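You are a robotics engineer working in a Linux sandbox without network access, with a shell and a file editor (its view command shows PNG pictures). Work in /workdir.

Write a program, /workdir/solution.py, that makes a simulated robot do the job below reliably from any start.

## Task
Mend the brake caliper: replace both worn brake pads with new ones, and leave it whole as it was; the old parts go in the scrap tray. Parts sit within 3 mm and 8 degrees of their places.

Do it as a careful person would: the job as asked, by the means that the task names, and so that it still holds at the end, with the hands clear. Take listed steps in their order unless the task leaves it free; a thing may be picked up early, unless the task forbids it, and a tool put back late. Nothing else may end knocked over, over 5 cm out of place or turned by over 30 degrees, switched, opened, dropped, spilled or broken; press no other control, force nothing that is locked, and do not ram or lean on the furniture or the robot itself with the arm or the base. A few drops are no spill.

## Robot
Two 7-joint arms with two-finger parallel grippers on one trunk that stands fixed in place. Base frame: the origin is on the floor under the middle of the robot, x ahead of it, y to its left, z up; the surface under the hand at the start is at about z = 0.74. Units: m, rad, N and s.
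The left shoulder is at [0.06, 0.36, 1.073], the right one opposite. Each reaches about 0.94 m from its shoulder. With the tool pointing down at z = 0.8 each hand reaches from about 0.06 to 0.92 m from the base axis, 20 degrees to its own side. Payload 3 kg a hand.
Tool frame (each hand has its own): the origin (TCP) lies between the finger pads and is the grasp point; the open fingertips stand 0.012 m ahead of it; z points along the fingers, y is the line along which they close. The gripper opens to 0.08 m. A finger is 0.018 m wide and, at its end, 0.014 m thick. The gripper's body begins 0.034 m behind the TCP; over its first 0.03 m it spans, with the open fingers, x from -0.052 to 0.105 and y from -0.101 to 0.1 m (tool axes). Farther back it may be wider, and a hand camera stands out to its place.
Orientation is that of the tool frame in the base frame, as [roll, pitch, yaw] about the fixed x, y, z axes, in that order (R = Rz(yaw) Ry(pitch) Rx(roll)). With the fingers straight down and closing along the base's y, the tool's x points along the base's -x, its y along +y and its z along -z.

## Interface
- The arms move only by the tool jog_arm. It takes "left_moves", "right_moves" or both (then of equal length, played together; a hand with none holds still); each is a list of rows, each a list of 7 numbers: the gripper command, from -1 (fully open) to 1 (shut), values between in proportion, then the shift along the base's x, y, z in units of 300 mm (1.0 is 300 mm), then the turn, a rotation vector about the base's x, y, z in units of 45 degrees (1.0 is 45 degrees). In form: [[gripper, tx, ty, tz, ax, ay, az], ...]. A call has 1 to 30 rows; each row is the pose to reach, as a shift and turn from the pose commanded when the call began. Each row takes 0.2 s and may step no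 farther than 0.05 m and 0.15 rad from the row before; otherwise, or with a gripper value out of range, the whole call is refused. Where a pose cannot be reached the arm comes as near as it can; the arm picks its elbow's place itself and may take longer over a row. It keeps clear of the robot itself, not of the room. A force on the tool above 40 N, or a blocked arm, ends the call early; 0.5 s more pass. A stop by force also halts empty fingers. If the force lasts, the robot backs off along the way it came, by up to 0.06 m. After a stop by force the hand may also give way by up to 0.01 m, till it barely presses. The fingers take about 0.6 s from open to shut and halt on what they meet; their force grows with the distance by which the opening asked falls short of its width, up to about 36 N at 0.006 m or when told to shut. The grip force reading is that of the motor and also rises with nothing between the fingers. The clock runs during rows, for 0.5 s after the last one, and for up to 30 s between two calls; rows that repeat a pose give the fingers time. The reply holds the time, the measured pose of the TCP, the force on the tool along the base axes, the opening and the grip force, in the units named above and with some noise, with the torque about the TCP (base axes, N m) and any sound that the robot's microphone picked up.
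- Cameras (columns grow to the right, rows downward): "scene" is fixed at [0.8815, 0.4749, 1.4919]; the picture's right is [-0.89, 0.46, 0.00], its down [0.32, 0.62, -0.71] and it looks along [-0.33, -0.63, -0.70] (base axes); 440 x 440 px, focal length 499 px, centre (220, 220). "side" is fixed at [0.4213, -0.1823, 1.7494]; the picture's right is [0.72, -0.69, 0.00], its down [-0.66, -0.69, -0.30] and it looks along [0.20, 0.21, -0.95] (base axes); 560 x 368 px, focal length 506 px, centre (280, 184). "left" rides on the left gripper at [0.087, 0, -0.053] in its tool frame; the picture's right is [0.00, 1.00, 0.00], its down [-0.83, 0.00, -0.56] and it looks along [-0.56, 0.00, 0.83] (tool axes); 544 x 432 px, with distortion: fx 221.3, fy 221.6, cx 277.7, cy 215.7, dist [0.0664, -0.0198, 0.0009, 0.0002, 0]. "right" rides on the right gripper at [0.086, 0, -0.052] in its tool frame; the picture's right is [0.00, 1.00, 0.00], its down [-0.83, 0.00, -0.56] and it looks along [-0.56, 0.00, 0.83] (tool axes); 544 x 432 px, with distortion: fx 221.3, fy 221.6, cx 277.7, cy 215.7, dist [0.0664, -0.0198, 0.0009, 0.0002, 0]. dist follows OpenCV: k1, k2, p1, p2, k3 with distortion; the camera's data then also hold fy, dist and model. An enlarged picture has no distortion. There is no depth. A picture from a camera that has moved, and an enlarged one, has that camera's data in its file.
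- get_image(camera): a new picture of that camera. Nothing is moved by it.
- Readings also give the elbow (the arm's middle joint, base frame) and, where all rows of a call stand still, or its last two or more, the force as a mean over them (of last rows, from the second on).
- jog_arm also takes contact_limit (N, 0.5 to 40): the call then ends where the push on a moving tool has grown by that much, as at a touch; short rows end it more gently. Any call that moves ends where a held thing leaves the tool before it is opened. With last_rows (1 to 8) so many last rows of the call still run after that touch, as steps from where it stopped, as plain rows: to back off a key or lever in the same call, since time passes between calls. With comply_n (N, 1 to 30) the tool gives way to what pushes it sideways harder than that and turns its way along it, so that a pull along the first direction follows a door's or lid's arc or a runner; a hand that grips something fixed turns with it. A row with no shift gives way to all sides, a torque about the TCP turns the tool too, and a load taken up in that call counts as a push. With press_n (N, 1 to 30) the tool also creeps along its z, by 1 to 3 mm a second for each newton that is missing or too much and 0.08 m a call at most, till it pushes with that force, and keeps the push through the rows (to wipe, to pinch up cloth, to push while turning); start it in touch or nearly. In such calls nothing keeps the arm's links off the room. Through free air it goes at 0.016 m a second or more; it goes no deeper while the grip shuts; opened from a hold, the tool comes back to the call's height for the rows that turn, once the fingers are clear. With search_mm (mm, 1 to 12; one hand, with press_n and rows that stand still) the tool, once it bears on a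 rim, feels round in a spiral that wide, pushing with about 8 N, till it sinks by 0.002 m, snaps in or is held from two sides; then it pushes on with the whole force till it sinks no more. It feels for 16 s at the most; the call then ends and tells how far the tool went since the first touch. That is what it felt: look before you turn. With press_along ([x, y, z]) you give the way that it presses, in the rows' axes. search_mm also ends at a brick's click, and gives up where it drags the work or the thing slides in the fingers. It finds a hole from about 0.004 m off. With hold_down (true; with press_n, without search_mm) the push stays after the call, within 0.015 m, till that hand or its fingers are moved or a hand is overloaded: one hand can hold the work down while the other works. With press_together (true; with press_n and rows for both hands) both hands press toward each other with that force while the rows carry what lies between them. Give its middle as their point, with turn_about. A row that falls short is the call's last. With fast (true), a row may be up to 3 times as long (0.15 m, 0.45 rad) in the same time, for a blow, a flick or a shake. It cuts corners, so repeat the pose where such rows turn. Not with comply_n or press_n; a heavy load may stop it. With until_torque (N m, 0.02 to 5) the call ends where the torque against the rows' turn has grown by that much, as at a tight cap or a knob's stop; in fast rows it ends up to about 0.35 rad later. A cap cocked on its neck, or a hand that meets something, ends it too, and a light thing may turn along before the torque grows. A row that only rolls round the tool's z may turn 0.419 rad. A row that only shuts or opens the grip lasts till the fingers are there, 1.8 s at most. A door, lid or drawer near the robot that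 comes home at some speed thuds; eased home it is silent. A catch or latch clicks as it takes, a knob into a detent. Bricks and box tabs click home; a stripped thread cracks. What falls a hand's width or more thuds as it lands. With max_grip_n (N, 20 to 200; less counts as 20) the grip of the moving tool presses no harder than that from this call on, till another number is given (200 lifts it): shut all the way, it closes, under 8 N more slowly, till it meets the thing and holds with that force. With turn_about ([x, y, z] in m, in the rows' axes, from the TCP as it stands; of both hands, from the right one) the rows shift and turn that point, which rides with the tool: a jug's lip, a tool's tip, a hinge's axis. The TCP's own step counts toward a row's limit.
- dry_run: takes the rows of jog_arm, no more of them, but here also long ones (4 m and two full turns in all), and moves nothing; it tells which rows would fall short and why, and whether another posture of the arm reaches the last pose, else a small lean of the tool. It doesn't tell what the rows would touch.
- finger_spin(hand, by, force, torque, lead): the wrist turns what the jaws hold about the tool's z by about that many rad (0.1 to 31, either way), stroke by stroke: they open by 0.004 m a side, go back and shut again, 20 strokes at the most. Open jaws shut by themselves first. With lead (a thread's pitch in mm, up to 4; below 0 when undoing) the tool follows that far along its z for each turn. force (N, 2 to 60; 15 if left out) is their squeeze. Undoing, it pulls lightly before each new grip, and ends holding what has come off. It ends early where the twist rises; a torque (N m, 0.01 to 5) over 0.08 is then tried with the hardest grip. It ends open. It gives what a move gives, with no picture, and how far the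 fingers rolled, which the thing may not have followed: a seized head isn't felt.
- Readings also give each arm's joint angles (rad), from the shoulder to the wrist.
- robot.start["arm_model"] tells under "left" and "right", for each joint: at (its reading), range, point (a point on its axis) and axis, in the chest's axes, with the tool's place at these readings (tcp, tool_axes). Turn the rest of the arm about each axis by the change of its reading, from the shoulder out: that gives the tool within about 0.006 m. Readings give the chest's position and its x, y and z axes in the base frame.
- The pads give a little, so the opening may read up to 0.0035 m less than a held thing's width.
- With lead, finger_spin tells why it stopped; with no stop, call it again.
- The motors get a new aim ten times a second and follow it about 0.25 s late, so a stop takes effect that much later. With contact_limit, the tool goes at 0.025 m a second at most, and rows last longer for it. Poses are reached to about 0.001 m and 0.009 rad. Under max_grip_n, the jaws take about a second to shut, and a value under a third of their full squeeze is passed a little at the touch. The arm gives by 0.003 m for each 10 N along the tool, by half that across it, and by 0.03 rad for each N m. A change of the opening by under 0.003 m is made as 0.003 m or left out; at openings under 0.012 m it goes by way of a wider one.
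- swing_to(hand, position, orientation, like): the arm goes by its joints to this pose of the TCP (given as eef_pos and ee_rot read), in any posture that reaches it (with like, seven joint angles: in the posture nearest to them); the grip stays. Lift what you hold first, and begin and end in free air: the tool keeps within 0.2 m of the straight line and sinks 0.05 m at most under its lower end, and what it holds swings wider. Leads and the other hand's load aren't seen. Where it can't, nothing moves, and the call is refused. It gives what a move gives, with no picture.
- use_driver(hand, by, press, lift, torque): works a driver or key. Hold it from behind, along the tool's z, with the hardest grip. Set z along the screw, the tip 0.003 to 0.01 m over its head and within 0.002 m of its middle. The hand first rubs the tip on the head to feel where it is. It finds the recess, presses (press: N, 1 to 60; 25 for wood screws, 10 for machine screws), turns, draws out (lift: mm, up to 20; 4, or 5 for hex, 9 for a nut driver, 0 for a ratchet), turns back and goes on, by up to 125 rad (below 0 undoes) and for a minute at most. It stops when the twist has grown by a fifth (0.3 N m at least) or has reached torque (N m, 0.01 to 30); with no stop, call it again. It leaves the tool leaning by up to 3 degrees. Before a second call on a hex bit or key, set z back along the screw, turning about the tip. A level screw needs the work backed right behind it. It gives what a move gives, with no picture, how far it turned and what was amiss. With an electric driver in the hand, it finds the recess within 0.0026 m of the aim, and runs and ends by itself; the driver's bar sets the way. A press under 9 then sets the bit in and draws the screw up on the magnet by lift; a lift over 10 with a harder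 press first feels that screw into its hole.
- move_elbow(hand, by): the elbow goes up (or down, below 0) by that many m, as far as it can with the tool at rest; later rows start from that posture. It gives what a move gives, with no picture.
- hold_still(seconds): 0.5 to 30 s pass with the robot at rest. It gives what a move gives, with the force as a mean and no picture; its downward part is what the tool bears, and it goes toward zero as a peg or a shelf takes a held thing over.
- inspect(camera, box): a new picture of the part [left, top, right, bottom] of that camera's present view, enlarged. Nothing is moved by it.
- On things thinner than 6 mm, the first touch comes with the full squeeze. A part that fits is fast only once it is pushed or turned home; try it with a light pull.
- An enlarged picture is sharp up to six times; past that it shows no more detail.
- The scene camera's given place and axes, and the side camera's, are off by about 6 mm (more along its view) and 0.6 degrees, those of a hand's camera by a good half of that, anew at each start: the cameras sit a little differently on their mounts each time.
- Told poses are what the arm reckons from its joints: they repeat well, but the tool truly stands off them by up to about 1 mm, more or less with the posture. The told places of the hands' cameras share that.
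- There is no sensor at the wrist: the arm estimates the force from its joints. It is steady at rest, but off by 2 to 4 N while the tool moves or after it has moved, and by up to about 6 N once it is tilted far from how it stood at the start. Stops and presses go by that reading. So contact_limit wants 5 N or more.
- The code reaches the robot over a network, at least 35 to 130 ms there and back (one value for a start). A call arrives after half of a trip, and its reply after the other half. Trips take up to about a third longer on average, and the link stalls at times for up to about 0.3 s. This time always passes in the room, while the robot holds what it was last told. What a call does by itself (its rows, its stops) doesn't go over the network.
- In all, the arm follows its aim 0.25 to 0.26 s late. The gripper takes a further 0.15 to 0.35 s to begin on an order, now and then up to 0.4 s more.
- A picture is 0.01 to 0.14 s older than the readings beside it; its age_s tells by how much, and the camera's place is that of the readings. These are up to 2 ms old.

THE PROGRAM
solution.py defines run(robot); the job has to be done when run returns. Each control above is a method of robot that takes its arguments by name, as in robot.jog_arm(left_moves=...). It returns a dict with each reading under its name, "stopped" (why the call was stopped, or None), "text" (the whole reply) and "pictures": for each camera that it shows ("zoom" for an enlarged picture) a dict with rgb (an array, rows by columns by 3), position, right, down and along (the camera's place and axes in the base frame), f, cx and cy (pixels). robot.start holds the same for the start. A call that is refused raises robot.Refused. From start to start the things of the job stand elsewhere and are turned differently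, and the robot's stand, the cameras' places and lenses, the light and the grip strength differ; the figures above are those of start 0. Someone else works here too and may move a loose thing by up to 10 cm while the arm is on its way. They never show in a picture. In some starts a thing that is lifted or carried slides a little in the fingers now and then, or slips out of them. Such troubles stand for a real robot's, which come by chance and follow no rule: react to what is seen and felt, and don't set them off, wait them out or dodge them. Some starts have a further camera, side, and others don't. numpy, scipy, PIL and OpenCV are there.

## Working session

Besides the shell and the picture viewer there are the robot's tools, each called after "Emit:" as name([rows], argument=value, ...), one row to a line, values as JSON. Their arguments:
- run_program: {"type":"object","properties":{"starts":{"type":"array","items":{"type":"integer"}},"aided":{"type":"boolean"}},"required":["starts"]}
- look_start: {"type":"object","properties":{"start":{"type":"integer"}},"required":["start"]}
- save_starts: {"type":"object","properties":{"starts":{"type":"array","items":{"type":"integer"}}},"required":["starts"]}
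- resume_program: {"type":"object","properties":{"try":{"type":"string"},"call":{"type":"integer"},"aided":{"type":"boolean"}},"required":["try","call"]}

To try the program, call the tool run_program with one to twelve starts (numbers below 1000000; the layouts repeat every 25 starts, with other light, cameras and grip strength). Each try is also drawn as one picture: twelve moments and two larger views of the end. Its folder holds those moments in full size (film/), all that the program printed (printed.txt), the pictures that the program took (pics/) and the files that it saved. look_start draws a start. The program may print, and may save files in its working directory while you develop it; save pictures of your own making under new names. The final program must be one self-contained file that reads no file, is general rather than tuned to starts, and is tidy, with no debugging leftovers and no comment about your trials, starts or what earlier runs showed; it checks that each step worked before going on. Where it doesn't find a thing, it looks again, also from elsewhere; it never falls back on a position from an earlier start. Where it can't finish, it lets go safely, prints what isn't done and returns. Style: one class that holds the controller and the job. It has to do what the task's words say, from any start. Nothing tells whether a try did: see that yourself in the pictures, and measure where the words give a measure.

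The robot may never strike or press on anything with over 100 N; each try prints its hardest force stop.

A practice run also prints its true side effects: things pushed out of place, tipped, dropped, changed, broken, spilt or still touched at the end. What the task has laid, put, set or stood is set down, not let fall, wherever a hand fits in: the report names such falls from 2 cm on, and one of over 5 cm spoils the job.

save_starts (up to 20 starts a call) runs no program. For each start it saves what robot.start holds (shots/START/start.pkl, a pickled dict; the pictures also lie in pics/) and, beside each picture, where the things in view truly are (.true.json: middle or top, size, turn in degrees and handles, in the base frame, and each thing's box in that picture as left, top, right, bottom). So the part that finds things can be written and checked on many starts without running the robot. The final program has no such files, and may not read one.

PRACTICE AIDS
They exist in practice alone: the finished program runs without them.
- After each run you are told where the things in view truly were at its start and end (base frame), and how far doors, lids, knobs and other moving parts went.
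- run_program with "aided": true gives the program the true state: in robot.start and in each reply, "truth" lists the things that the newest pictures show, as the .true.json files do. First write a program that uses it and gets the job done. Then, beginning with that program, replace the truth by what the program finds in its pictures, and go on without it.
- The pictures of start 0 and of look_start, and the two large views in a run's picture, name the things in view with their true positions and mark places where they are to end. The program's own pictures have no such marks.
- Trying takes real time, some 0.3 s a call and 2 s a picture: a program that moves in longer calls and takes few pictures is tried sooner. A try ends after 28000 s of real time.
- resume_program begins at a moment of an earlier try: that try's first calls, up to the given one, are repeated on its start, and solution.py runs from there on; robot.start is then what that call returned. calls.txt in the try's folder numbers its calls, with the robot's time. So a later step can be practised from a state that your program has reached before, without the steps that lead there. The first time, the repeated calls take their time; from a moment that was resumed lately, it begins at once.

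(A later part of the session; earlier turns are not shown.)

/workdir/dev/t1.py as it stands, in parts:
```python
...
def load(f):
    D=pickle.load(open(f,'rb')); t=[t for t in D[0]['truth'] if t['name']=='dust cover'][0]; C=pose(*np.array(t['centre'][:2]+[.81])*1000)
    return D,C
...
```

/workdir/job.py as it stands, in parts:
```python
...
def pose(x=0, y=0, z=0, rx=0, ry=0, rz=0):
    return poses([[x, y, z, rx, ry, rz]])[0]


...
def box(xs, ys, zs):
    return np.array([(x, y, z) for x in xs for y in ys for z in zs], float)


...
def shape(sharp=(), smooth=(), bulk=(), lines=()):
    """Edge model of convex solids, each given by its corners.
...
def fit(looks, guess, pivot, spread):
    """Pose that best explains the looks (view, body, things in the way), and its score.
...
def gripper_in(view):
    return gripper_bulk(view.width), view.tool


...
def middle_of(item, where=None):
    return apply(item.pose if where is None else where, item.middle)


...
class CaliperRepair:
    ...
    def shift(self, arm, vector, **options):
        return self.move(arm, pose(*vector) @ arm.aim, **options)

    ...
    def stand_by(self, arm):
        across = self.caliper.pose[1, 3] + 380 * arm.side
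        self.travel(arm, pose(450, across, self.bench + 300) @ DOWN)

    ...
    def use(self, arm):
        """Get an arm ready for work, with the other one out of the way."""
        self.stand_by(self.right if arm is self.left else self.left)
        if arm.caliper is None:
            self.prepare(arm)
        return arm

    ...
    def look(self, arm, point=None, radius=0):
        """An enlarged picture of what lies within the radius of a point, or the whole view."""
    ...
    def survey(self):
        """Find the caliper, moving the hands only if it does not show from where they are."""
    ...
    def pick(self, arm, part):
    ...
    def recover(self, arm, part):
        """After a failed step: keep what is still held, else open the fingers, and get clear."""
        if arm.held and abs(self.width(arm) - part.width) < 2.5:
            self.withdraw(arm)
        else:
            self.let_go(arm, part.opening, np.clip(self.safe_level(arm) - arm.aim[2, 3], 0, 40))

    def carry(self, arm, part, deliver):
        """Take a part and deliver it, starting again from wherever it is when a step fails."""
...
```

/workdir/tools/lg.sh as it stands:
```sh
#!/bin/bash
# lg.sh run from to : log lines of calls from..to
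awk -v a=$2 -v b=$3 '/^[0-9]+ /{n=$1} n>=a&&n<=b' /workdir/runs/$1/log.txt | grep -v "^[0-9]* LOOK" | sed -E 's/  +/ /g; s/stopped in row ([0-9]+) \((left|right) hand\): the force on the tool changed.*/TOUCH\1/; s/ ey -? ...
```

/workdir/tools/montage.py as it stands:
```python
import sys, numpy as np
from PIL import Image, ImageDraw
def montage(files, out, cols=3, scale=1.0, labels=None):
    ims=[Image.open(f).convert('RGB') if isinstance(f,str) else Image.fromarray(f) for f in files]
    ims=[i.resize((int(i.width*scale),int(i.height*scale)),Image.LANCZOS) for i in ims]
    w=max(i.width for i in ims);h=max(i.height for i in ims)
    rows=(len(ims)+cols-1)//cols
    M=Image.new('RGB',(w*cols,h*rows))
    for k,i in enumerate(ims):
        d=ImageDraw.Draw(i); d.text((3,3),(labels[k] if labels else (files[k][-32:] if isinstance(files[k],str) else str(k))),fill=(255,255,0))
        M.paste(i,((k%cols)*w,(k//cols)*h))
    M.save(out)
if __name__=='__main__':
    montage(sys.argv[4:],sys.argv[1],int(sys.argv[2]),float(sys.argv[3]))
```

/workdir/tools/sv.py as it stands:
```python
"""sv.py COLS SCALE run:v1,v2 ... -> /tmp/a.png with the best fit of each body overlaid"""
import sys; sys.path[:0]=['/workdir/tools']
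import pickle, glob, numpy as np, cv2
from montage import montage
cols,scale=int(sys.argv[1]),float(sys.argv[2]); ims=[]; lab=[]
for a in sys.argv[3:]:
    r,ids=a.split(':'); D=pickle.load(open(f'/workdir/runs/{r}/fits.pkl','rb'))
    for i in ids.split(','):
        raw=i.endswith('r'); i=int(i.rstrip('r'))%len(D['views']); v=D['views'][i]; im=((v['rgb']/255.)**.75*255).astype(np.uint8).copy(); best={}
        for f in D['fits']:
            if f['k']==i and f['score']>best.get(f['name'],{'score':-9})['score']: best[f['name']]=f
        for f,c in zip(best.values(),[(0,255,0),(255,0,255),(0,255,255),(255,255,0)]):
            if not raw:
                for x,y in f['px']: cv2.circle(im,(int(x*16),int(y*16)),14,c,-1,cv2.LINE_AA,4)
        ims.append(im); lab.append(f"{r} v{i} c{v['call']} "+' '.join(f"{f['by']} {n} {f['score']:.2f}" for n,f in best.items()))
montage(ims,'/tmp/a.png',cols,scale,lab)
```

```bash
cd /workdir; grep -h "measure_grip" runs/02[12]_*/log.txt | sed -E 's/.*measure_grip ([A-Z_]+) ([0-9.]+).* d \[(.*)\]/\1 \2 \3/' | awk '{m=sqrt($3*$3+$5*$5); if (m>1.5 || $7>2.5 || $7<-2.5) print}'; echo; for f in runs/02[12]_*/log.txt; do grep -H "find " $f | sed -E 's/runs.(.*).log.txt:.*find ([A-Z_]+) ([0-9.-]+).* d \[(.*)\]/\1 \2 \3 \4/' | awk '{m=sqrt($4*$4+$5*$5); if (m>3 || $3<0.45) print}'; done
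```

```text
29 LOOK measure_grip/look
47 LOOK measure_grip/look
65 LOOK measure_grip/look
90 LOOK measure_grip/look
117 LOOK measure_grip/look
29 LOOK measure_grip/look
47 LOOK measure_grip/look
65 LOOK measure_grip/look
90 LOOK measure_grip/look
117 LOOK measure_grip/look
29 LOOK measure_grip/look
47 LOOK measure_grip/look
65 LOOK measure_grip/look
104 LOOK measure_grip/look
131 LOOK measure_grip/look
NEW_PAD 0.61  2.2  0.3 -0.3  0.2 -0.4 -0.2
29 LOOK measure_grip/look
47 LOOK measure_grip/look
65 LOOK measure_grip/look
104 LOOK measure_grip/look
WORN_PAD 0.56 -0.9 -0.1  0.8 -0.1  3.2 -0.1
131 LOOK measure_grip/look
29 LOOK measure_grip/look
47 LOOK measure_grip/look
65 LOOK measure_grip/look
90 LOOK measure_grip/look
117 LOOK measure_grip/look
NEW_PAD 0.62  1.9  0.4 -0.3  0.2 -0.8 -0.1
30 LOOK measure_grip/look
48 LOOK measure_grip/look
66 LOOK measure_grip/look
91 LOOK measure_grip/look
118 LOOK measure_grip/look
29 LOOK measure_grip/look
47 LOOK measure_grip/look
65 LOOK measure_grip/look
104 LOOK measure_grip/look
131 LOOK measure_grip/look
29 LOOK measure_grip/look
47 LOOK measure_grip/look
65 LOOK measure_grip/look
105 LOOK measure_grip/look
132 LOOK measure_grip/look
29 LOOK measure_grip/look
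47 LOOK measure_grip/look
65 LOOK measure_grip/look
90 LOOK measure_grip/look
117 LOOK measure_grip/look
29 LOOK measure_grip/look
47 LOOK measure_grip/look
65 LOOK measure_grip/look
90 LOOK measure_grip/look
117 LOOK measure_grip/look
30 LOOK measure_grip/look
48 LOOK measure_grip/look
66 LOOK measure_grip/look
91 LOOK measure_grip/look
118 LOOK measure_grip/look
29 LOOK measure_grip/look
47 LOOK measure_grip/look
65 LOOK measure_grip/look
105 LOOK measure_grip/look
WORN_PAD 0.62  0.8 -0.2  3.1  0.  -1.4 -0.2
132 LOOK measure_grip/look
30 LOOK measure_grip/look
48 LOOK measure_grip/look
66 LOOK measure_grip/look
105 LOOK measure_grip/look
132 LOOK measure_grip/look
NEW_PAD 0.59  1.3  0.5 -0.9 -0.5 -0.2  0.1
29 LOOK measure_grip/look
47 LOOK measure_grip/look
65 LOOK measure_grip/look
90 LOOK measure_grip/look
117 LOOK measure_grip/look
29 LOOK measure_grip/look
47 LOOK measure_grip/look
65 LOOK measure_grip/look
90 LOOK measure_grip/look
117 LOOK measure_grip/look
40 LOOK measure_grip/look
58 LOOK measure_grip/look
76 LOOK measure_grip/look
101 LOOK measure_grip/look
128 LOOK measure_grip/look
29 LOOK measure_grip/look
47 LOOK measure_grip/look
65 LOOK measure_grip/look
104 LOOK measure_grip/look
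131 LOOK measure_grip/look
29 LOOK measure_grip/look
47 LOOK measure_grip/look
65 LOOK measure_grip/look
90 LOOK measure_grip/look
117 LOOK measure_grip/look

021_start8 COVER 0.14  1.  -3.6  0.1  0.  -0.1  8. 
022_start2 WORN_PAD 0.43  0.1 -0.1 -0.1 -0.   0.7  0.1
```

```bash
cd /workdir; grep -E "fit v" runs/022_start2/log.txt | awk '{print $2,$3,$4,$5}' | uniq | tr '\n' ';' | cut -c1-1800; python3 tools/sv.py 3 0.85 022_start2:17r,21r,23,24r,28,29r
```

```text
v0 scan CALIPER 0.53;v1 calibrate fingers 0.83;v2 calibrate CALIPER 0.54;v3 find COVER 0.79;v4 measure_grip COVER 0.68;v5 confirm COVER 0.72;v6 find PIN 0.78;v7 measure_grip PIN 0.61;v8 confirm PIN 0.64;v9 find SPRING 0.64;v10 measure_grip SPRING 0.64;v11 confirm SPRING 0.60;v12 find WORN_PAD 0.53;v13 scan TRAY 0.41;v13 scan TRAY 0.72;v13 scan TRAY 0.70;v13 scan TRAY 0.41;v14 scrap TRAY 0.78;v15 measure_grip WORN_PAD 0.59;v16 confirm WORN_PAD 0.57;v17 find WORN_PAD 0.43;v18 scrap TRAY 0.82;v19 measure_grip WORN_PAD 0.57;v20 confirm WORN_PAD 0.56;v21 calibrate fingers 0.83;v22 calibrate CALIPER 0.55;v23 scan RACKED_PAD 0.62;v23 scan RACKED_PAD 0.44;v23 scan RACKED_PAD 0.40;v24 find RACKED_PAD 0.69;v25 measure_grip NEW_PAD 0.57;v25 line_up CALIPER 0.54;v26 confirm NEW_PAD 0.63;v27 scan RACKED_PAD 0.58;v27 scan RACKED_PAD 0.37;v28 find RACKED_PAD 0.65;v29 measure_grip NEW_PAD 0.64;v29 line_up CALIPER 0.55;v30 confirm NEW_PAD 0.52;v31 find SPRING 0.57;v32 measure_grip SPRING 0.68;v32 line_up CALIPER 0.58;v33 confirm SPRING 0.66;v34 find PIN 0.65;v35 measure_grip PIN 0.62;v35 line_up CALIPER 0.63;v36 confirm PIN 0.75;v37 find COVER 0.73;v38 measure_grip COVER 0.74;v38 line_up CALIPER 0.62;v39 confirm COVER 0.78;
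```

View /tmp/a.png

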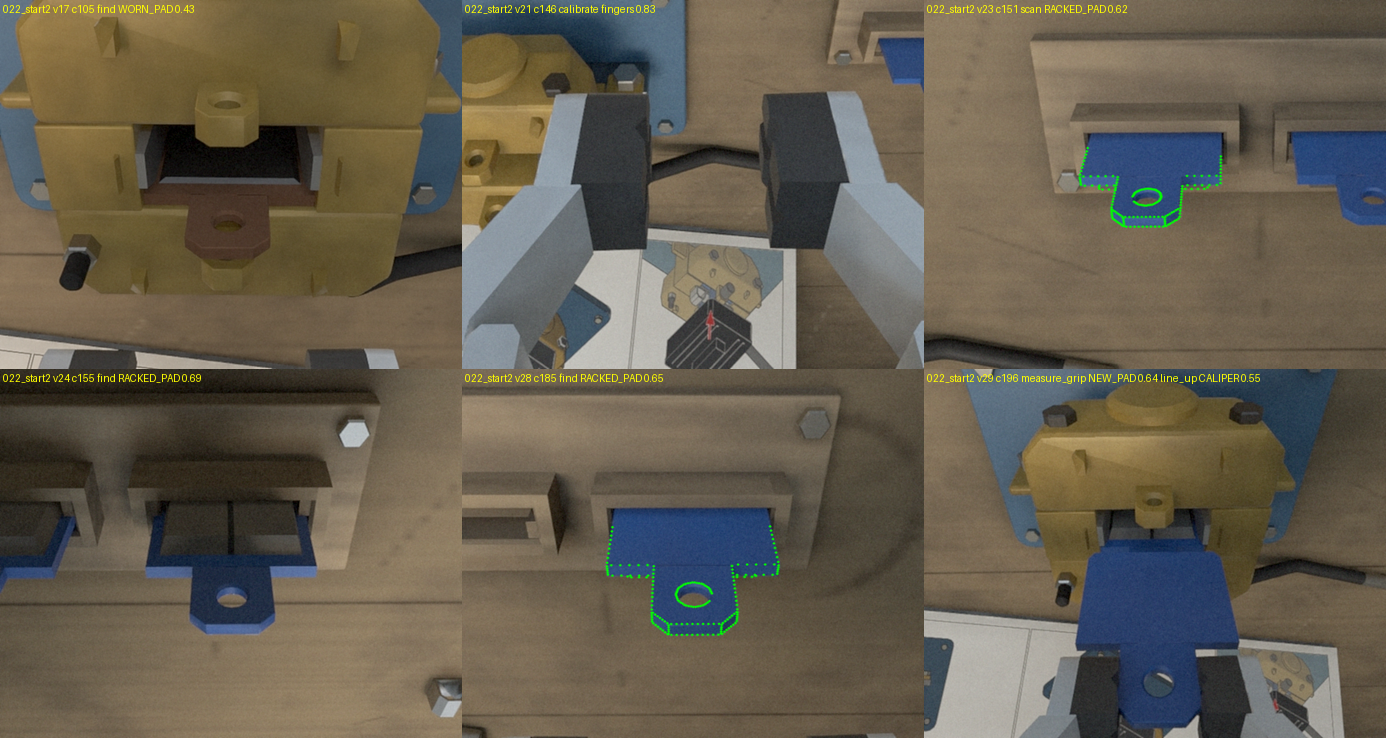

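```bash
cd /workdir; python3 -c "
import sys; sys.path[:0]=['tools']
import cv2, glob
from montage import montage
fs=sorted(glob.glob('runs/022_start7/film/*.png')); print(fs, cv2.imread(fs[0]).shape)
montage([cv2.imread(fs[i])[...,::-1] for i in (5,8)],'/tmp/a.png',2,1.0,['a','b'])
"
```

```text
['runs/022_start7/film/00_0s.png', 'runs/022_start7/film/01_18s.png', 'runs/022_start7/film/02_42s.png', 'runs/022_start7/film/03_59s.png', 'runs/022_start7/film/04_82s.png', 'runs/022_start7/film/05_103s.png', 'runs/022_start7/film/06_130s.png', 'runs/022_start7/film/07_157s.png', 'runs/022_start7/film/08_204s.png', 'runs/022_start7/film/09_238s.png', 'runs/022_start7/film/10_299s.png', 'runs/022_start7/film/11_348s.png'] (400, 640, 3)
```

View /tmp/a.png

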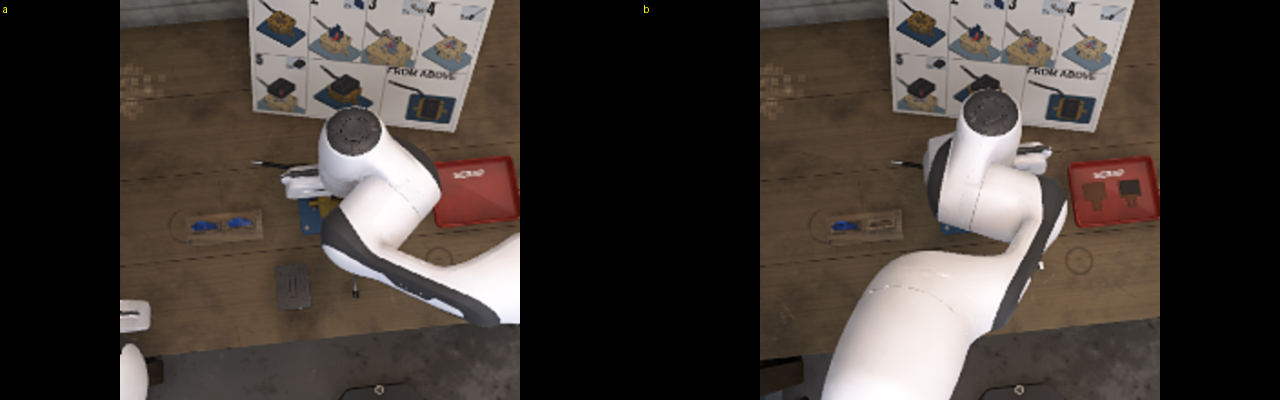

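```bash
cd /workdir; cp job.py dev/job_022.py; cat > dev/slip1.py <<'EOF'
"""dev: emulate slip-outs and log where things land"""
import numpy as np, time
from numpy.linalg import inv, norm
def tweak(job, spy):
    J=job; rng=np.random.default_rng(time.time_ns()%2**32)
    class T(J.CaliperRepair):
        drop=None
        def withdraw(s, arm):
            if s.drop is None: return super().withdraw(arm)
            h,s.drop=s.drop,None; part=arm.held
            if part is s.pin and part.pose[2,3]>790:
                super().withdraw(arm)
                arm.opening=22; s.shift(arm,(-12,0,0),step=6,hold=3)
            else:
                s.shift(arm,J.UP*h,step=7); arm.opening=min(80,part.width+10); s.shift(arm,J.UP*8,step=4,hold=3)
            arm.held=None
            s.shift(arm,J.UP*30); s.look(arm)
            name={'dust cover':'dust cover','pad pin':'pad pin','pad spring':'pad spring'}.get(part.name) or ('new brake pad' if 'new' in part.name else 'worn brake pad')
            c=[t for t in spy.truth if t['name']==name and 'centre' in t]
            m=J.middle_of(part)
            t=min(c,key=lambda t:norm(np.array(t['centre'])*1000-m)) if c else None
            s.last=t
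            if t: print(part.name,'h',int(h),'d',(np.array(t['centre'])*1000-m).round(),'yaw',t['yaw'],'tilt',t['tilt'])
            else: print(part.name,'unseen')
    s=T(spy); s.survey(); arm=s.use(s.left)
    def trial(part,n):
        for i in range(n):
            s.drop=rng.uniform(18,34); body=part.body; seated=part.seated
            try: s.pick(arm,part)
            except RuntimeError as e: print(part.name,e); s.drop=None; s.recover(arm,part); return False
            part.body=body
            if not s.last or (s.last['tilt']>12 and part is not s.pin) or norm(np.array(s.last['centre'])*1000-J.middle_of(part))>8: return False
        return True
    for part in s.new: trial(part,3)
    s.carry(arm,s.cover,s.set_aside)
    trial(s.pin,1)
    s.pin.seated=False
    trial(s.spring,4)
    s.stand_by(arm)
EOF
cat > solution.py <<'EOF'
import sys; sys.path[:0]=['/workdir/dev']
import importlib, wrap, slip1; importlib.reload(wrap); importlib.reload(slip1)
def run(robot): wrap.run(robot, slip1.tweak)
EOF
```

```text
(no output)
```

Emit:
run_program(starts=[0,5,7,10,6,9], aided=true)

```text
start 0: the program ran to its end; ended at 211 s after 185 calls; force stops 0; side effects: none; picture: runs/023_start0/film.png
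truly, at the start (base frame, m): new brake pad middle [0.629, 0.209, 0.776], turned -90.0 degrees; new brake pad middle [0.629, 0.141, 0.776], turned -90.0 degrees; dust cover middle [0.655, -0.06, 0.828], turned -90.0 degrees; scrap tray top [0.645, -0.325, 0.744], turned -90.0 degrees; scrap tray middle [0.645, -0.325, 0.754], turned -90.0 degrees
truly, at the end (base frame, m): new brake pad middle [0.63, 0.209, 0.776], turned -90.0 degrees; new brake pad middle [0.63, 0.14, 0.776], turned -90.0 degrees; pad spring middle [0.656, -0.06, 0.816], turned -88.0 degrees; pad pin middle [0.58, -0.021, 0.745], turned 1.0 degrees; dust cover middle [0.495, 0.05, 0.758], turned -90.0 degrees; worn brake pad middle [0.646, -0.06, 0.8], turned -90.0 degrees; worn brake pad middle [0.664, -0.06, 0.8], turned 90.0 degrees; scrap tray top [0.645, -0.325, 0.744], turned -90.0 degrees; black plug middle [0.527, -0.635, 0.746], turned -180.0 degrees; blue plug middle [0.459, -0.65, 0.746], turned -180.0 degrees; scrap tray middle [0.645, -0.325, 0.754], turned -90.0 degrees; yellow plug middle [0.597, -0.645, 0.746], turned -180.0 degrees
far new pad h 29 d [ 5. -2. -0.] yaw -90.0 tilt 7
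far new pad h 26 d [ 4. -1.  0.] yaw -90.0 tilt 7
far new pad h 21 d [ 4. -1. -0.] yaw -90.0 tilt 7
near new pad h 25 d [3. 0. 0.] yaw -90.0 tilt 7
near new pad h 18 d [ 2. -2. -0.] yaw -90.0 tilt 7
near new pad h 18 d [ 3. -0. -1.] yaw -90.0 tilt 7
pad pin h 27 d [-68.  39. -73.] yaw 1.0 tilt 86
pad spring h 21 d [-1. -1.  0.] yaw -93.0 tilt 0
pad spring h 26 d [-1. -1.  0.] yaw -85.0 tilt 0
pad spring h 19 d [ 0. -0.  1.] yaw -88.0 tilt 0
pad spring h 29 d [ 0. -0.  1.] yaw -88.0 tilt 0

start 5: the program ran to its end; ended at 195 s after 173 calls; force stops 0; side effects: none; picture: runs/023_start5/film.png
truly, at the start (base frame, m): new brake pad middle [0.679, 0.259, 0.776], turned -90.0 degrees; new brake pad middle [0.679, 0.191, 0.776], turned -90.0 degrees; dust cover middle [0.705, -0.01, 0.828], turned -90.0 degrees; scrap tray top [0.695, -0.275, 0.744], turned -90.0 degrees; scrap tray middle [0.695, -0.275, 0.754], turned -90.0 degrees
truly, at the end (base frame, m): new brake pad middle [0.68, 0.258, 0.776], turned -90.0 degrees; new brake pad middle [0.681, 0.194, 0.782], turned -87.0 degrees; pad spring middle [0.704, -0.01, 0.816], turned -85.0 degrees; pad pin middle [0.622, -0.041, 0.745], turned -148.0 degrees; dust cover middle [0.546, 0.1, 0.758], turned -90.0 degrees; worn brake pad middle [0.696, -0.01, 0.8], turned -90.0 degrees; worn brake pad middle [0.714, -0.01, 0.8], turned 90.0 degrees; scrap tray top [0.695, -0.275, 0.744], turned -90.0 degrees; blue plug middle [0.509, -0.6, 0.746], turned -180.0 degrees; black plug middle [0.577, -0.585, 0.746], turned -180.0 degrees; scrap tray middle [0.695, -0.275, 0.754], turned -90.0 degrees; yellow plug middle [0.647, -0.595, 0.746], turned -180.0 degrees
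far new pad h 25 d [ 3.  1. -1.] yaw -90.0 tilt 7
far new pad h 30 d [2. 4. 6.] yaw -87.0 tilt 23
near new pad h 19 d [ 3. -0. -1.] yaw -90.0 tilt 7
near new pad h 24 d [ 2. -0. -2.] yaw -90.0 tilt 7
near new pad h 24 d [ 2. -1. -2.] yaw -90.0 tilt 7
pad pin h 22 d [-76. -31. -74.] yaw -148.0 tilt 86
pad spring h 20 d [-1. -0. -1.] yaw -86.0 tilt 0
pad spring h 28 d [ 0. -0. -0.] yaw -95.0 tilt 0
pad spring h 27 d [-1. -0. -0.] yaw -87.0 tilt 0
pad spring h 24 d [-2. -0. -0.] yaw -85.0 tilt 0

start 7: the program ran to its end; ended at 165 s after 150 calls; force stops 0; side effects: none; picture: runs/023_start7/film.png
truly, at the start (base frame, m): new brake pad middle [0.629, 0.359, 0.776], turned -90.0 degrees; new brake pad middle [0.629, 0.291, 0.776], turned -90.0 degrees; dust cover middle [0.655, 0.09, 0.828], turned -90.0 degrees; scrap tray top [0.645, -0.175, 0.744], turned -90.0 degrees; scrap tray middle [0.645, -0.175, 0.754], turned -90.0 degrees; leaflet middle [0.916, 0.025, 0.873], turned -102.0 degrees
truly, at the end (base frame, m): new brake pad middle [0.629, 0.359, 0.776], turned -90.0 degrees; new brake pad middle [0.63, 0.291, 0.776], turned -90.0 degrees; pad spring middle [0.654, 0.086, 0.818], turned -92.0 degrees; pad pin middle [0.571, 0.089, 0.749], turned -90.0 degrees; dust cover middle [0.495, 0.2, 0.758], turned -90.0 degrees; worn brake pad middle [0.646, 0.09, 0.8], turned -90.0 degrees; worn brake pad middle [0.664, 0.09, 0.8], turned 90.0 degrees; scrap tray top [0.645, -0.175, 0.744], turned -90.0 degrees; black plug middle [0.527, -0.485, 0.746], turned -180.0 degrees; blue plug middle [0.459, -0.5, 0.746], turned -180.0 degrees; scrap tray middle [0.645, -0.175, 0.754], turned -90.0 degrees; yellow plug middle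 [0.597, -0.495, 0.746], turned -180.0 degrees
far new pad h 32 d [ 4.  0. -1.] yaw -90.0 tilt 7
far new pad h 26 d [ 3.  2. -1.] yaw -90.0 tilt 7
far new pad h 18 d [ 3.  2. -1.] yaw -90.0 tilt 7
near new pad the near new pad is nowhere to be seen
pad pin h 28 d [-77.  -1. -70.] yaw -90.0 tilt 95
pad spring h 24 d [ 1.  0. -0.] yaw -91.0 tilt 0
pad spring h 24 d [-0.  0. -0.] yaw -88.0 tilt 0
pad spring h 30 d [-2.  0. -0.] yaw -85.0 tilt 0
pad spring h 20 d [-0. -4.  2.] yaw -92.0 tilt 4

start 10: the program ran to its end; ended at 161 s after 150 calls; force stops 0; side effects: none; picture: runs/023_start10/film.png
truly, at the start (base frame, m): new brake pad middle [0.579, 0.309, 0.776], turned -90.0 degrees; new brake pad middle [0.579, 0.241, 0.776], turned -90.0 degrees; dust cover middle [0.605, 0.04, 0.828], turned -90.0 degrees; scrap tray top [0.595, -0.225, 0.744], turned -90.0 degrees; scrap tray middle [0.595, -0.225, 0.754], turned -90.0 degrees; leaflet middle [0.839, -0.014, 0.873], turned -95.0 degrees
truly, at the end (base frame, m): new brake pad middle [0.579, 0.309, 0.776], turned -90.0 degrees; new brake pad middle [0.579, 0.24, 0.776], turned -90.0 degrees; pad spring middle [0.594, 0.043, 0.816], turned -82.0 degrees; pad pin middle [0.469, 0.055, 0.745], turned -114.0 degrees; dust cover middle [0.445, 0.149, 0.758], turned -90.0 degrees; worn brake pad middle [0.596, 0.04, 0.8], turned -90.0 degrees; worn brake pad middle [0.614, 0.04, 0.8], turned 90.0 degrees; scrap tray top [0.595, -0.225, 0.744], turned -90.0 degrees; scrap tray middle [0.595, -0.225, 0.754], turned -90.0 degrees; black plug middle [0.477, -0.535, 0.746], turned -180.0 degrees; blue plug middle [0.409, -0.55, 0.746], turned -180.0 degrees; yellow plug middle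 [0.547, -0.545, 0.746], turned -180.0 degrees
far new pad h 25 d [ 6.  1. -0.] yaw -90.0 tilt 7
far new pad h 31 d [ 5.  1. -0.] yaw -90.0 tilt 7
far new pad h 19 d [ 4.  0. -0.] yaw -90.0 tilt 4
near new pad the near new pad is nowhere to be seen
pad pin h 33 d [-128.   15.  -74.] yaw -114.0 tilt 86
pad spring h 28 d [-1. -1.  0.] yaw -90.0 tilt 0
pad spring h 23 d [-0.  0.  0.] yaw -90.0 tilt 0
pad spring h 30 d [-0.  0.  0.] yaw -92.0 tilt 0
pad spring h 33 d [-10.   2.   0.] yaw -82.0 tilt 90

start 6: the program ran to its end; ended at 168 s after 150 calls; force stops 0; side effects: none; picture: runs/023_start6/film.png
truly, at the start (base frame, m): new brake pad middle [0.579, 0.259, 0.776], turned -90.0 degrees; new brake pad middle [0.579, 0.191, 0.776], turned -90.0 degrees; dust cover middle [0.605, -0.01, 0.828], turned -90.0 degrees; scrap tray top [0.595, -0.275, 0.744], turned -90.0 degrees; scrap tray middle [0.595, -0.275, 0.754], turned -90.0 degrees; leaflet middle [0.841, -0.075, 0.873], turned -84.0 degrees
truly, at the end (base frame, m): new brake pad middle [0.58, 0.259, 0.776], turned -90.0 degrees; new brake pad middle [0.58, 0.19, 0.787], turned -93.0 degrees; pad spring middle [0.607, -0.009, 0.816], turned -90.0 degrees; pad pin middle [0.531, 0.009, 0.749], turned -58.0 degrees; dust cover middle [0.445, 0.099, 0.758], turned -90.0 degrees; worn brake pad middle [0.596, -0.01, 0.8], turned -90.0 degrees; worn brake pad middle [0.614, -0.01, 0.801], turned 90.0 degrees; scrap tray top [0.595, -0.275, 0.744], turned -90.0 degrees; scrap tray middle [0.595, -0.275, 0.754], turned -90.0 degrees; black plug middle [0.477, -0.585, 0.746], turned -180.0 degrees; blue plug middle [0.409, -0.6, 0.746], turned -180.0 degrees; yellow plug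 middle [0.547, -0.595, 0.746], turned -180.0 degrees
far new pad h 26 d [ 4.  1. 10.] yaw -93.0 tilt 3
near new pad h 24 d [ 3.  1. -0.] yaw -90.0 tilt 7
near new pad h 18 d [ 2.  0. -1.] yaw -90.0 tilt 7
near new pad h 22 d [ 3. -1. -1.] yaw -90.0 tilt 7
pad pin h 30 d [-67.  19. -70.] yaw -58.0 tilt 96
pad spring h 23 d [ 0. -0.  0.] yaw -90.0 tilt 0
pad spring h 18 d [-1.  0.  0.] yaw -87.0 tilt 0
pad spring h 29 d [3. 1. 0.] yaw -90.0 tilt 180

start 9: the program ran to its end; ended at 179 s after 161 calls; force stops 0; side effects: none; picture: runs/023_start9/film.png
truly, at the start (base frame, m): new brake pad middle [0.679, 0.259, 0.776], turned -90.0 degrees; new brake pad middle [0.679, 0.191, 0.776], turned -90.0 degrees; dust cover middle [0.705, -0.01, 0.828], turned -90.0 degrees; scrap tray top [0.695, -0.275, 0.744], turned -90.0 degrees; scrap tray middle [0.695, -0.275, 0.754], turned -90.0 degrees
truly, at the end (base frame, m): new brake pad middle [0.68, 0.26, 0.776], turned -90.0 degrees; new brake pad middle [0.681, 0.186, 0.781], turned -93.0 degrees; pad spring middle [0.705, -0.01, 0.816], turned -89.0 degrees; pad pin middle [0.608, 0.04, 0.745], turned -31.0 degrees; dust cover middle [0.544, 0.1, 0.758], turned -90.0 degrees; worn brake pad middle [0.696, -0.01, 0.8], turned -90.0 degrees; worn brake pad middle [0.714, -0.01, 0.8], turned 90.0 degrees; scrap tray top [0.695, -0.275, 0.744], turned -90.0 degrees; blue plug middle [0.509, -0.6, 0.746], turned -180.0 degrees; black plug middle [0.577, -0.585, 0.746], turned -180.0 degrees; scrap tray middle [0.695, -0.275, 0.754], turned -90.0 degrees; yellow plug middle [0.647, -0.595, 0.746], turned -180.0 degrees
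far new pad h 23 d [ 4. -7.  4.] yaw -93.0 tilt 21
near new pad h 18 d [ 3.  0. -1.] yaw -90.0 tilt 7
near new pad h 27 d [-1. -0. -1.] yaw -90.0 tilt 7
near new pad h 21 d [-1.  2. -1.] yaw -90.0 tilt 7
pad pin h 25 d [-90.  50. -74.] yaw -31.0 tilt 86
pad spring h 25 d [-1.  0. -1.] yaw -90.0 tilt 0
pad spring h 27 d [-0.  0. -0.] yaw -90.0 tilt 0
pad spring h 31 d [ 1.  0. -0.] yaw -94.0 tilt 0
pad spring h 26 d [-1.  1. -1.] yaw -89.0 tilt 0
```

```bash
cd /workdir; grep -n "nowhere" runs/023_start7/log.txt; tools/lg.sh 023_start7 50 72 150 | head -50; ls runs/023_start7/pics | sed -n 14,22p
```

```text
 fit v6 find NEW_PAD 0.57 [628.5 289.2 785.7 -0. 6.5 -0. ] d [ 0.1 0. 0.2 -0.1 0.5 -0.2]
51 l t 57.1 [ 630.5 289.3 827. -0.3 -6.5 -179.9] F [-0.9 -0.6 0.5] w 37.6 g 0 
52 l t 57.9 [ 630.5 289. 823.2 0.2 -6.6 -179.9] F [-0.3 -0.3 0.6] w 37.6 g 0 
53 l t 58.6 [ 630.2 289.4 819.2 0.2 -6.5 -179.9] F [-0.4 -1.5 -0.1] w 37.6 g 0 
54 l t 60.0 [629.8 288.6 801.1 -0.3 -6.6 179.7] F [-0.6 -0.7 -0.2] w 37.6 g 0 
55 l t 61.2 [629.8 288.9 801.2 -0.3 -6.6 179.7] F [-0.8 -0.4 -0.6] w 19.5 g 33 
56 l t 62.2 [629.8 288.9 801.2 -0.3 -6.6 179.7] F [-0.7 -0.5 -0.6] w 19.5 g 33 
57 l t 63.3 [630. 289.5 819.1 -0.3 -6.6 179.6] F [-0.7 0.2 -2.1] w 19.5 g 33 
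58 l t 64.9 [630.1 289.1 827.7 -0.3 -6.6 179.6] F [-1.5 -0.5 -1.5] w 29.7 g 0 
59 l t 65.8 [629.5 289. 857.6 -0.3 -6.6 179.6] F [-1.2 -0.8 0.3] w 29.7 g 0 
61 dry_run left hand would fall short: row 1 (row 1: joint 7 at its end (1 is at the shoulder); short by 0.05 m and 1.728 rad; another posture of the 
62 dry_run left hand would fall short: row 1 (row 1: joint 7 at its end (1 is at the shoulder); short by 0.094 m and 1.78 rad; another posture of the 
63 dry_run left hand would fall short: row 1 (row 1: joint 2, 7 at its end (1 is at the shoulder); short by 0.065 m and 1.641 rad; another posture of 
64 dry_run left hand would fall short: row 1 (row 1: joint 2, 7 at its end (1 is at the shoulder); short by 0.1 m and 1.658 rad; another posture of th
65 dry_run left hand would fall short: row 1 (row 1: joint 7 at its end (1 is at the shoulder); short by 0.047 m and 1.78 rad; another posture of the 
66 open_to l t 67.5 [629.6 288.9 857.7 -0.3 -6.6 179.6] F [-1.1 -0.4 -0.2] w 29.7 g 0 
67 shift l t 68.3 [629.6 289. 870.2 -0.3 -6.6 179.7] F [-1.3 -0.4 -1.2] w 29.7 g 0 
68 find/travel/shift l t 69.7 [629.3 289. 876.3 -0.3 -6.5 179.7] F [-0.6 0.1 -1.2] w 79.5 g 0 
69 find/travel l t 72.8 [642.3 189.5 876.4 -0.1 0.2 -89.6] F [-0.3 -1.2 -1.4] w 79.5 g 0 
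70 find/travel l t 76.0 [655.3 90.4 876.7 -0.2 0.1 0.3] F [-1.4 -0.1 -1.1] w 79.5 g 0 
 fit v7 find COVER 0.80 [654.4 89.6 810.2 -0. 0.3 0. ] d [-0.2 -0.1 0.1 -0. 0.3 -0. ]
72 approach l t 77.2 [654.5 90.1 854. -0.3 0.1 0.1] F [-0.4 -0.7 0.4] w 79.5 g 0 
008_zoom.png
010_zoom.json
010_zoom.png
013_zoom.json
013_zoom.png
015_zoom.json
015_zoom.png
017_zoom.json
017_zoom.png
```

```bash
cd /workdir; cat > dev/t3.py <<'EOF'
import sys, glob, pickle; sys.path[:0]=['/workdir']
import numpy as np, job
from job import *
np.set_printoptions(precision=2,suppress=True,linewidth=200)
def V(v):
    return SimpleNamespace(rgb=v['rgb'],soft=cv2.GaussianBlur(np.sqrt(v['rgb'].astype(np.float32)+4),(0,0),0.7),maps={},focal=v['focal'],centre=v['centre'],eye=v['eye'],tool=v['tool'],width=v['width'])
res={}
for r in sorted(glob.glob('runs/02[12]_*')):
    D=pickle.load(open(r+'/fits.pkl','rb')); k=0
    for f in D['fits']:
        if (f['by'],f['name']) in (('find','WORN_PAD'),('confirm','NEW_PAD')):
            v=V(D['views'][f['k']]); others=[gripper_in(v)]+[(getattr(job,n),w) for n,w in f['others'] if n]
            C=[w for n,w in f['others'] if n=='CALIPER'][0]; body=getattr(job,f['name']); k+=1
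            for top in (None,-8,-3.5):
                o=others+([(shape(bulk=[box((-12.2,12.2),(-20.3,20.3),(-40,top))]),C)] if top else [])
                F,s=fit([(v,body,o)],f['guess'],f['pivot'],f['spread']); res.setdefault((k,top),[]).append(s)
                if k==2:
                    g=C@pose(-9.75); F,s=fit([(v,body,o+[(body,f['F'])])],g,g,(12,12,1.5,1,8,20)); res.setdefault((9,top),[]).append(s)
for k in sorted(res,key=str): print(k,'min %.2f mean %.2f max %.2f'%(min(res[k]),np.mean(res[k]),max(res[k])))
EOF
time python3 dev/t3.py; grep -h "pick l\|pick r" runs/022_start{1,33,5,7}/log.txt | awk '{print $3,$6,$7,$10}' | tr -d '[' | uniq | awk '$4<-5' | sort -u | head
```

```text
(1, -3.5) min 0.46 mean 0.53 max 0.64
(1, -8) min 0.46 mean 0.53 max 0.64
(1, None) min 0.46 mean 0.53 max 0.64
(2, -3.5) min 0.43 mean 0.50 max 0.56
(2, -8) min 0.45 mean 0.50 max 0.56
(2, None) min 0.43 mean 0.50 max 0.54
(3, -3.5) min 0.62 mean 0.67 max 0.71
(3, -8) min 0.60 mean 0.65 max 0.68
(3, None) min 0.60 mean 0.65 max 0.70
(4, -3.5) min 0.49 mean 0.61 max 0.68
(4, -8) min 0.48 mean 0.58 max 0.64
(4, None) min 0.48 mean 0.58 max 0.64
(9, -3.5) min 0.09 mean 0.17 max 0.25
(9, -8) min 0.09 mean 0.17 max 0.25
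(9, None) min 0.09 mean 0.17 max 0.25
l  678. 0.2
l  678.1 0.1
l  729. -0.3
r  545.4 0.3
r  595.9 0.2
r 745.4 39.9 -8.7
r 745.9 39.8 -8.7
r 764.9 40.4 -8.
r 765. 40.8 -8.1
real	0m52.760s
user	0m54.999s
sys	0m3.364s
```

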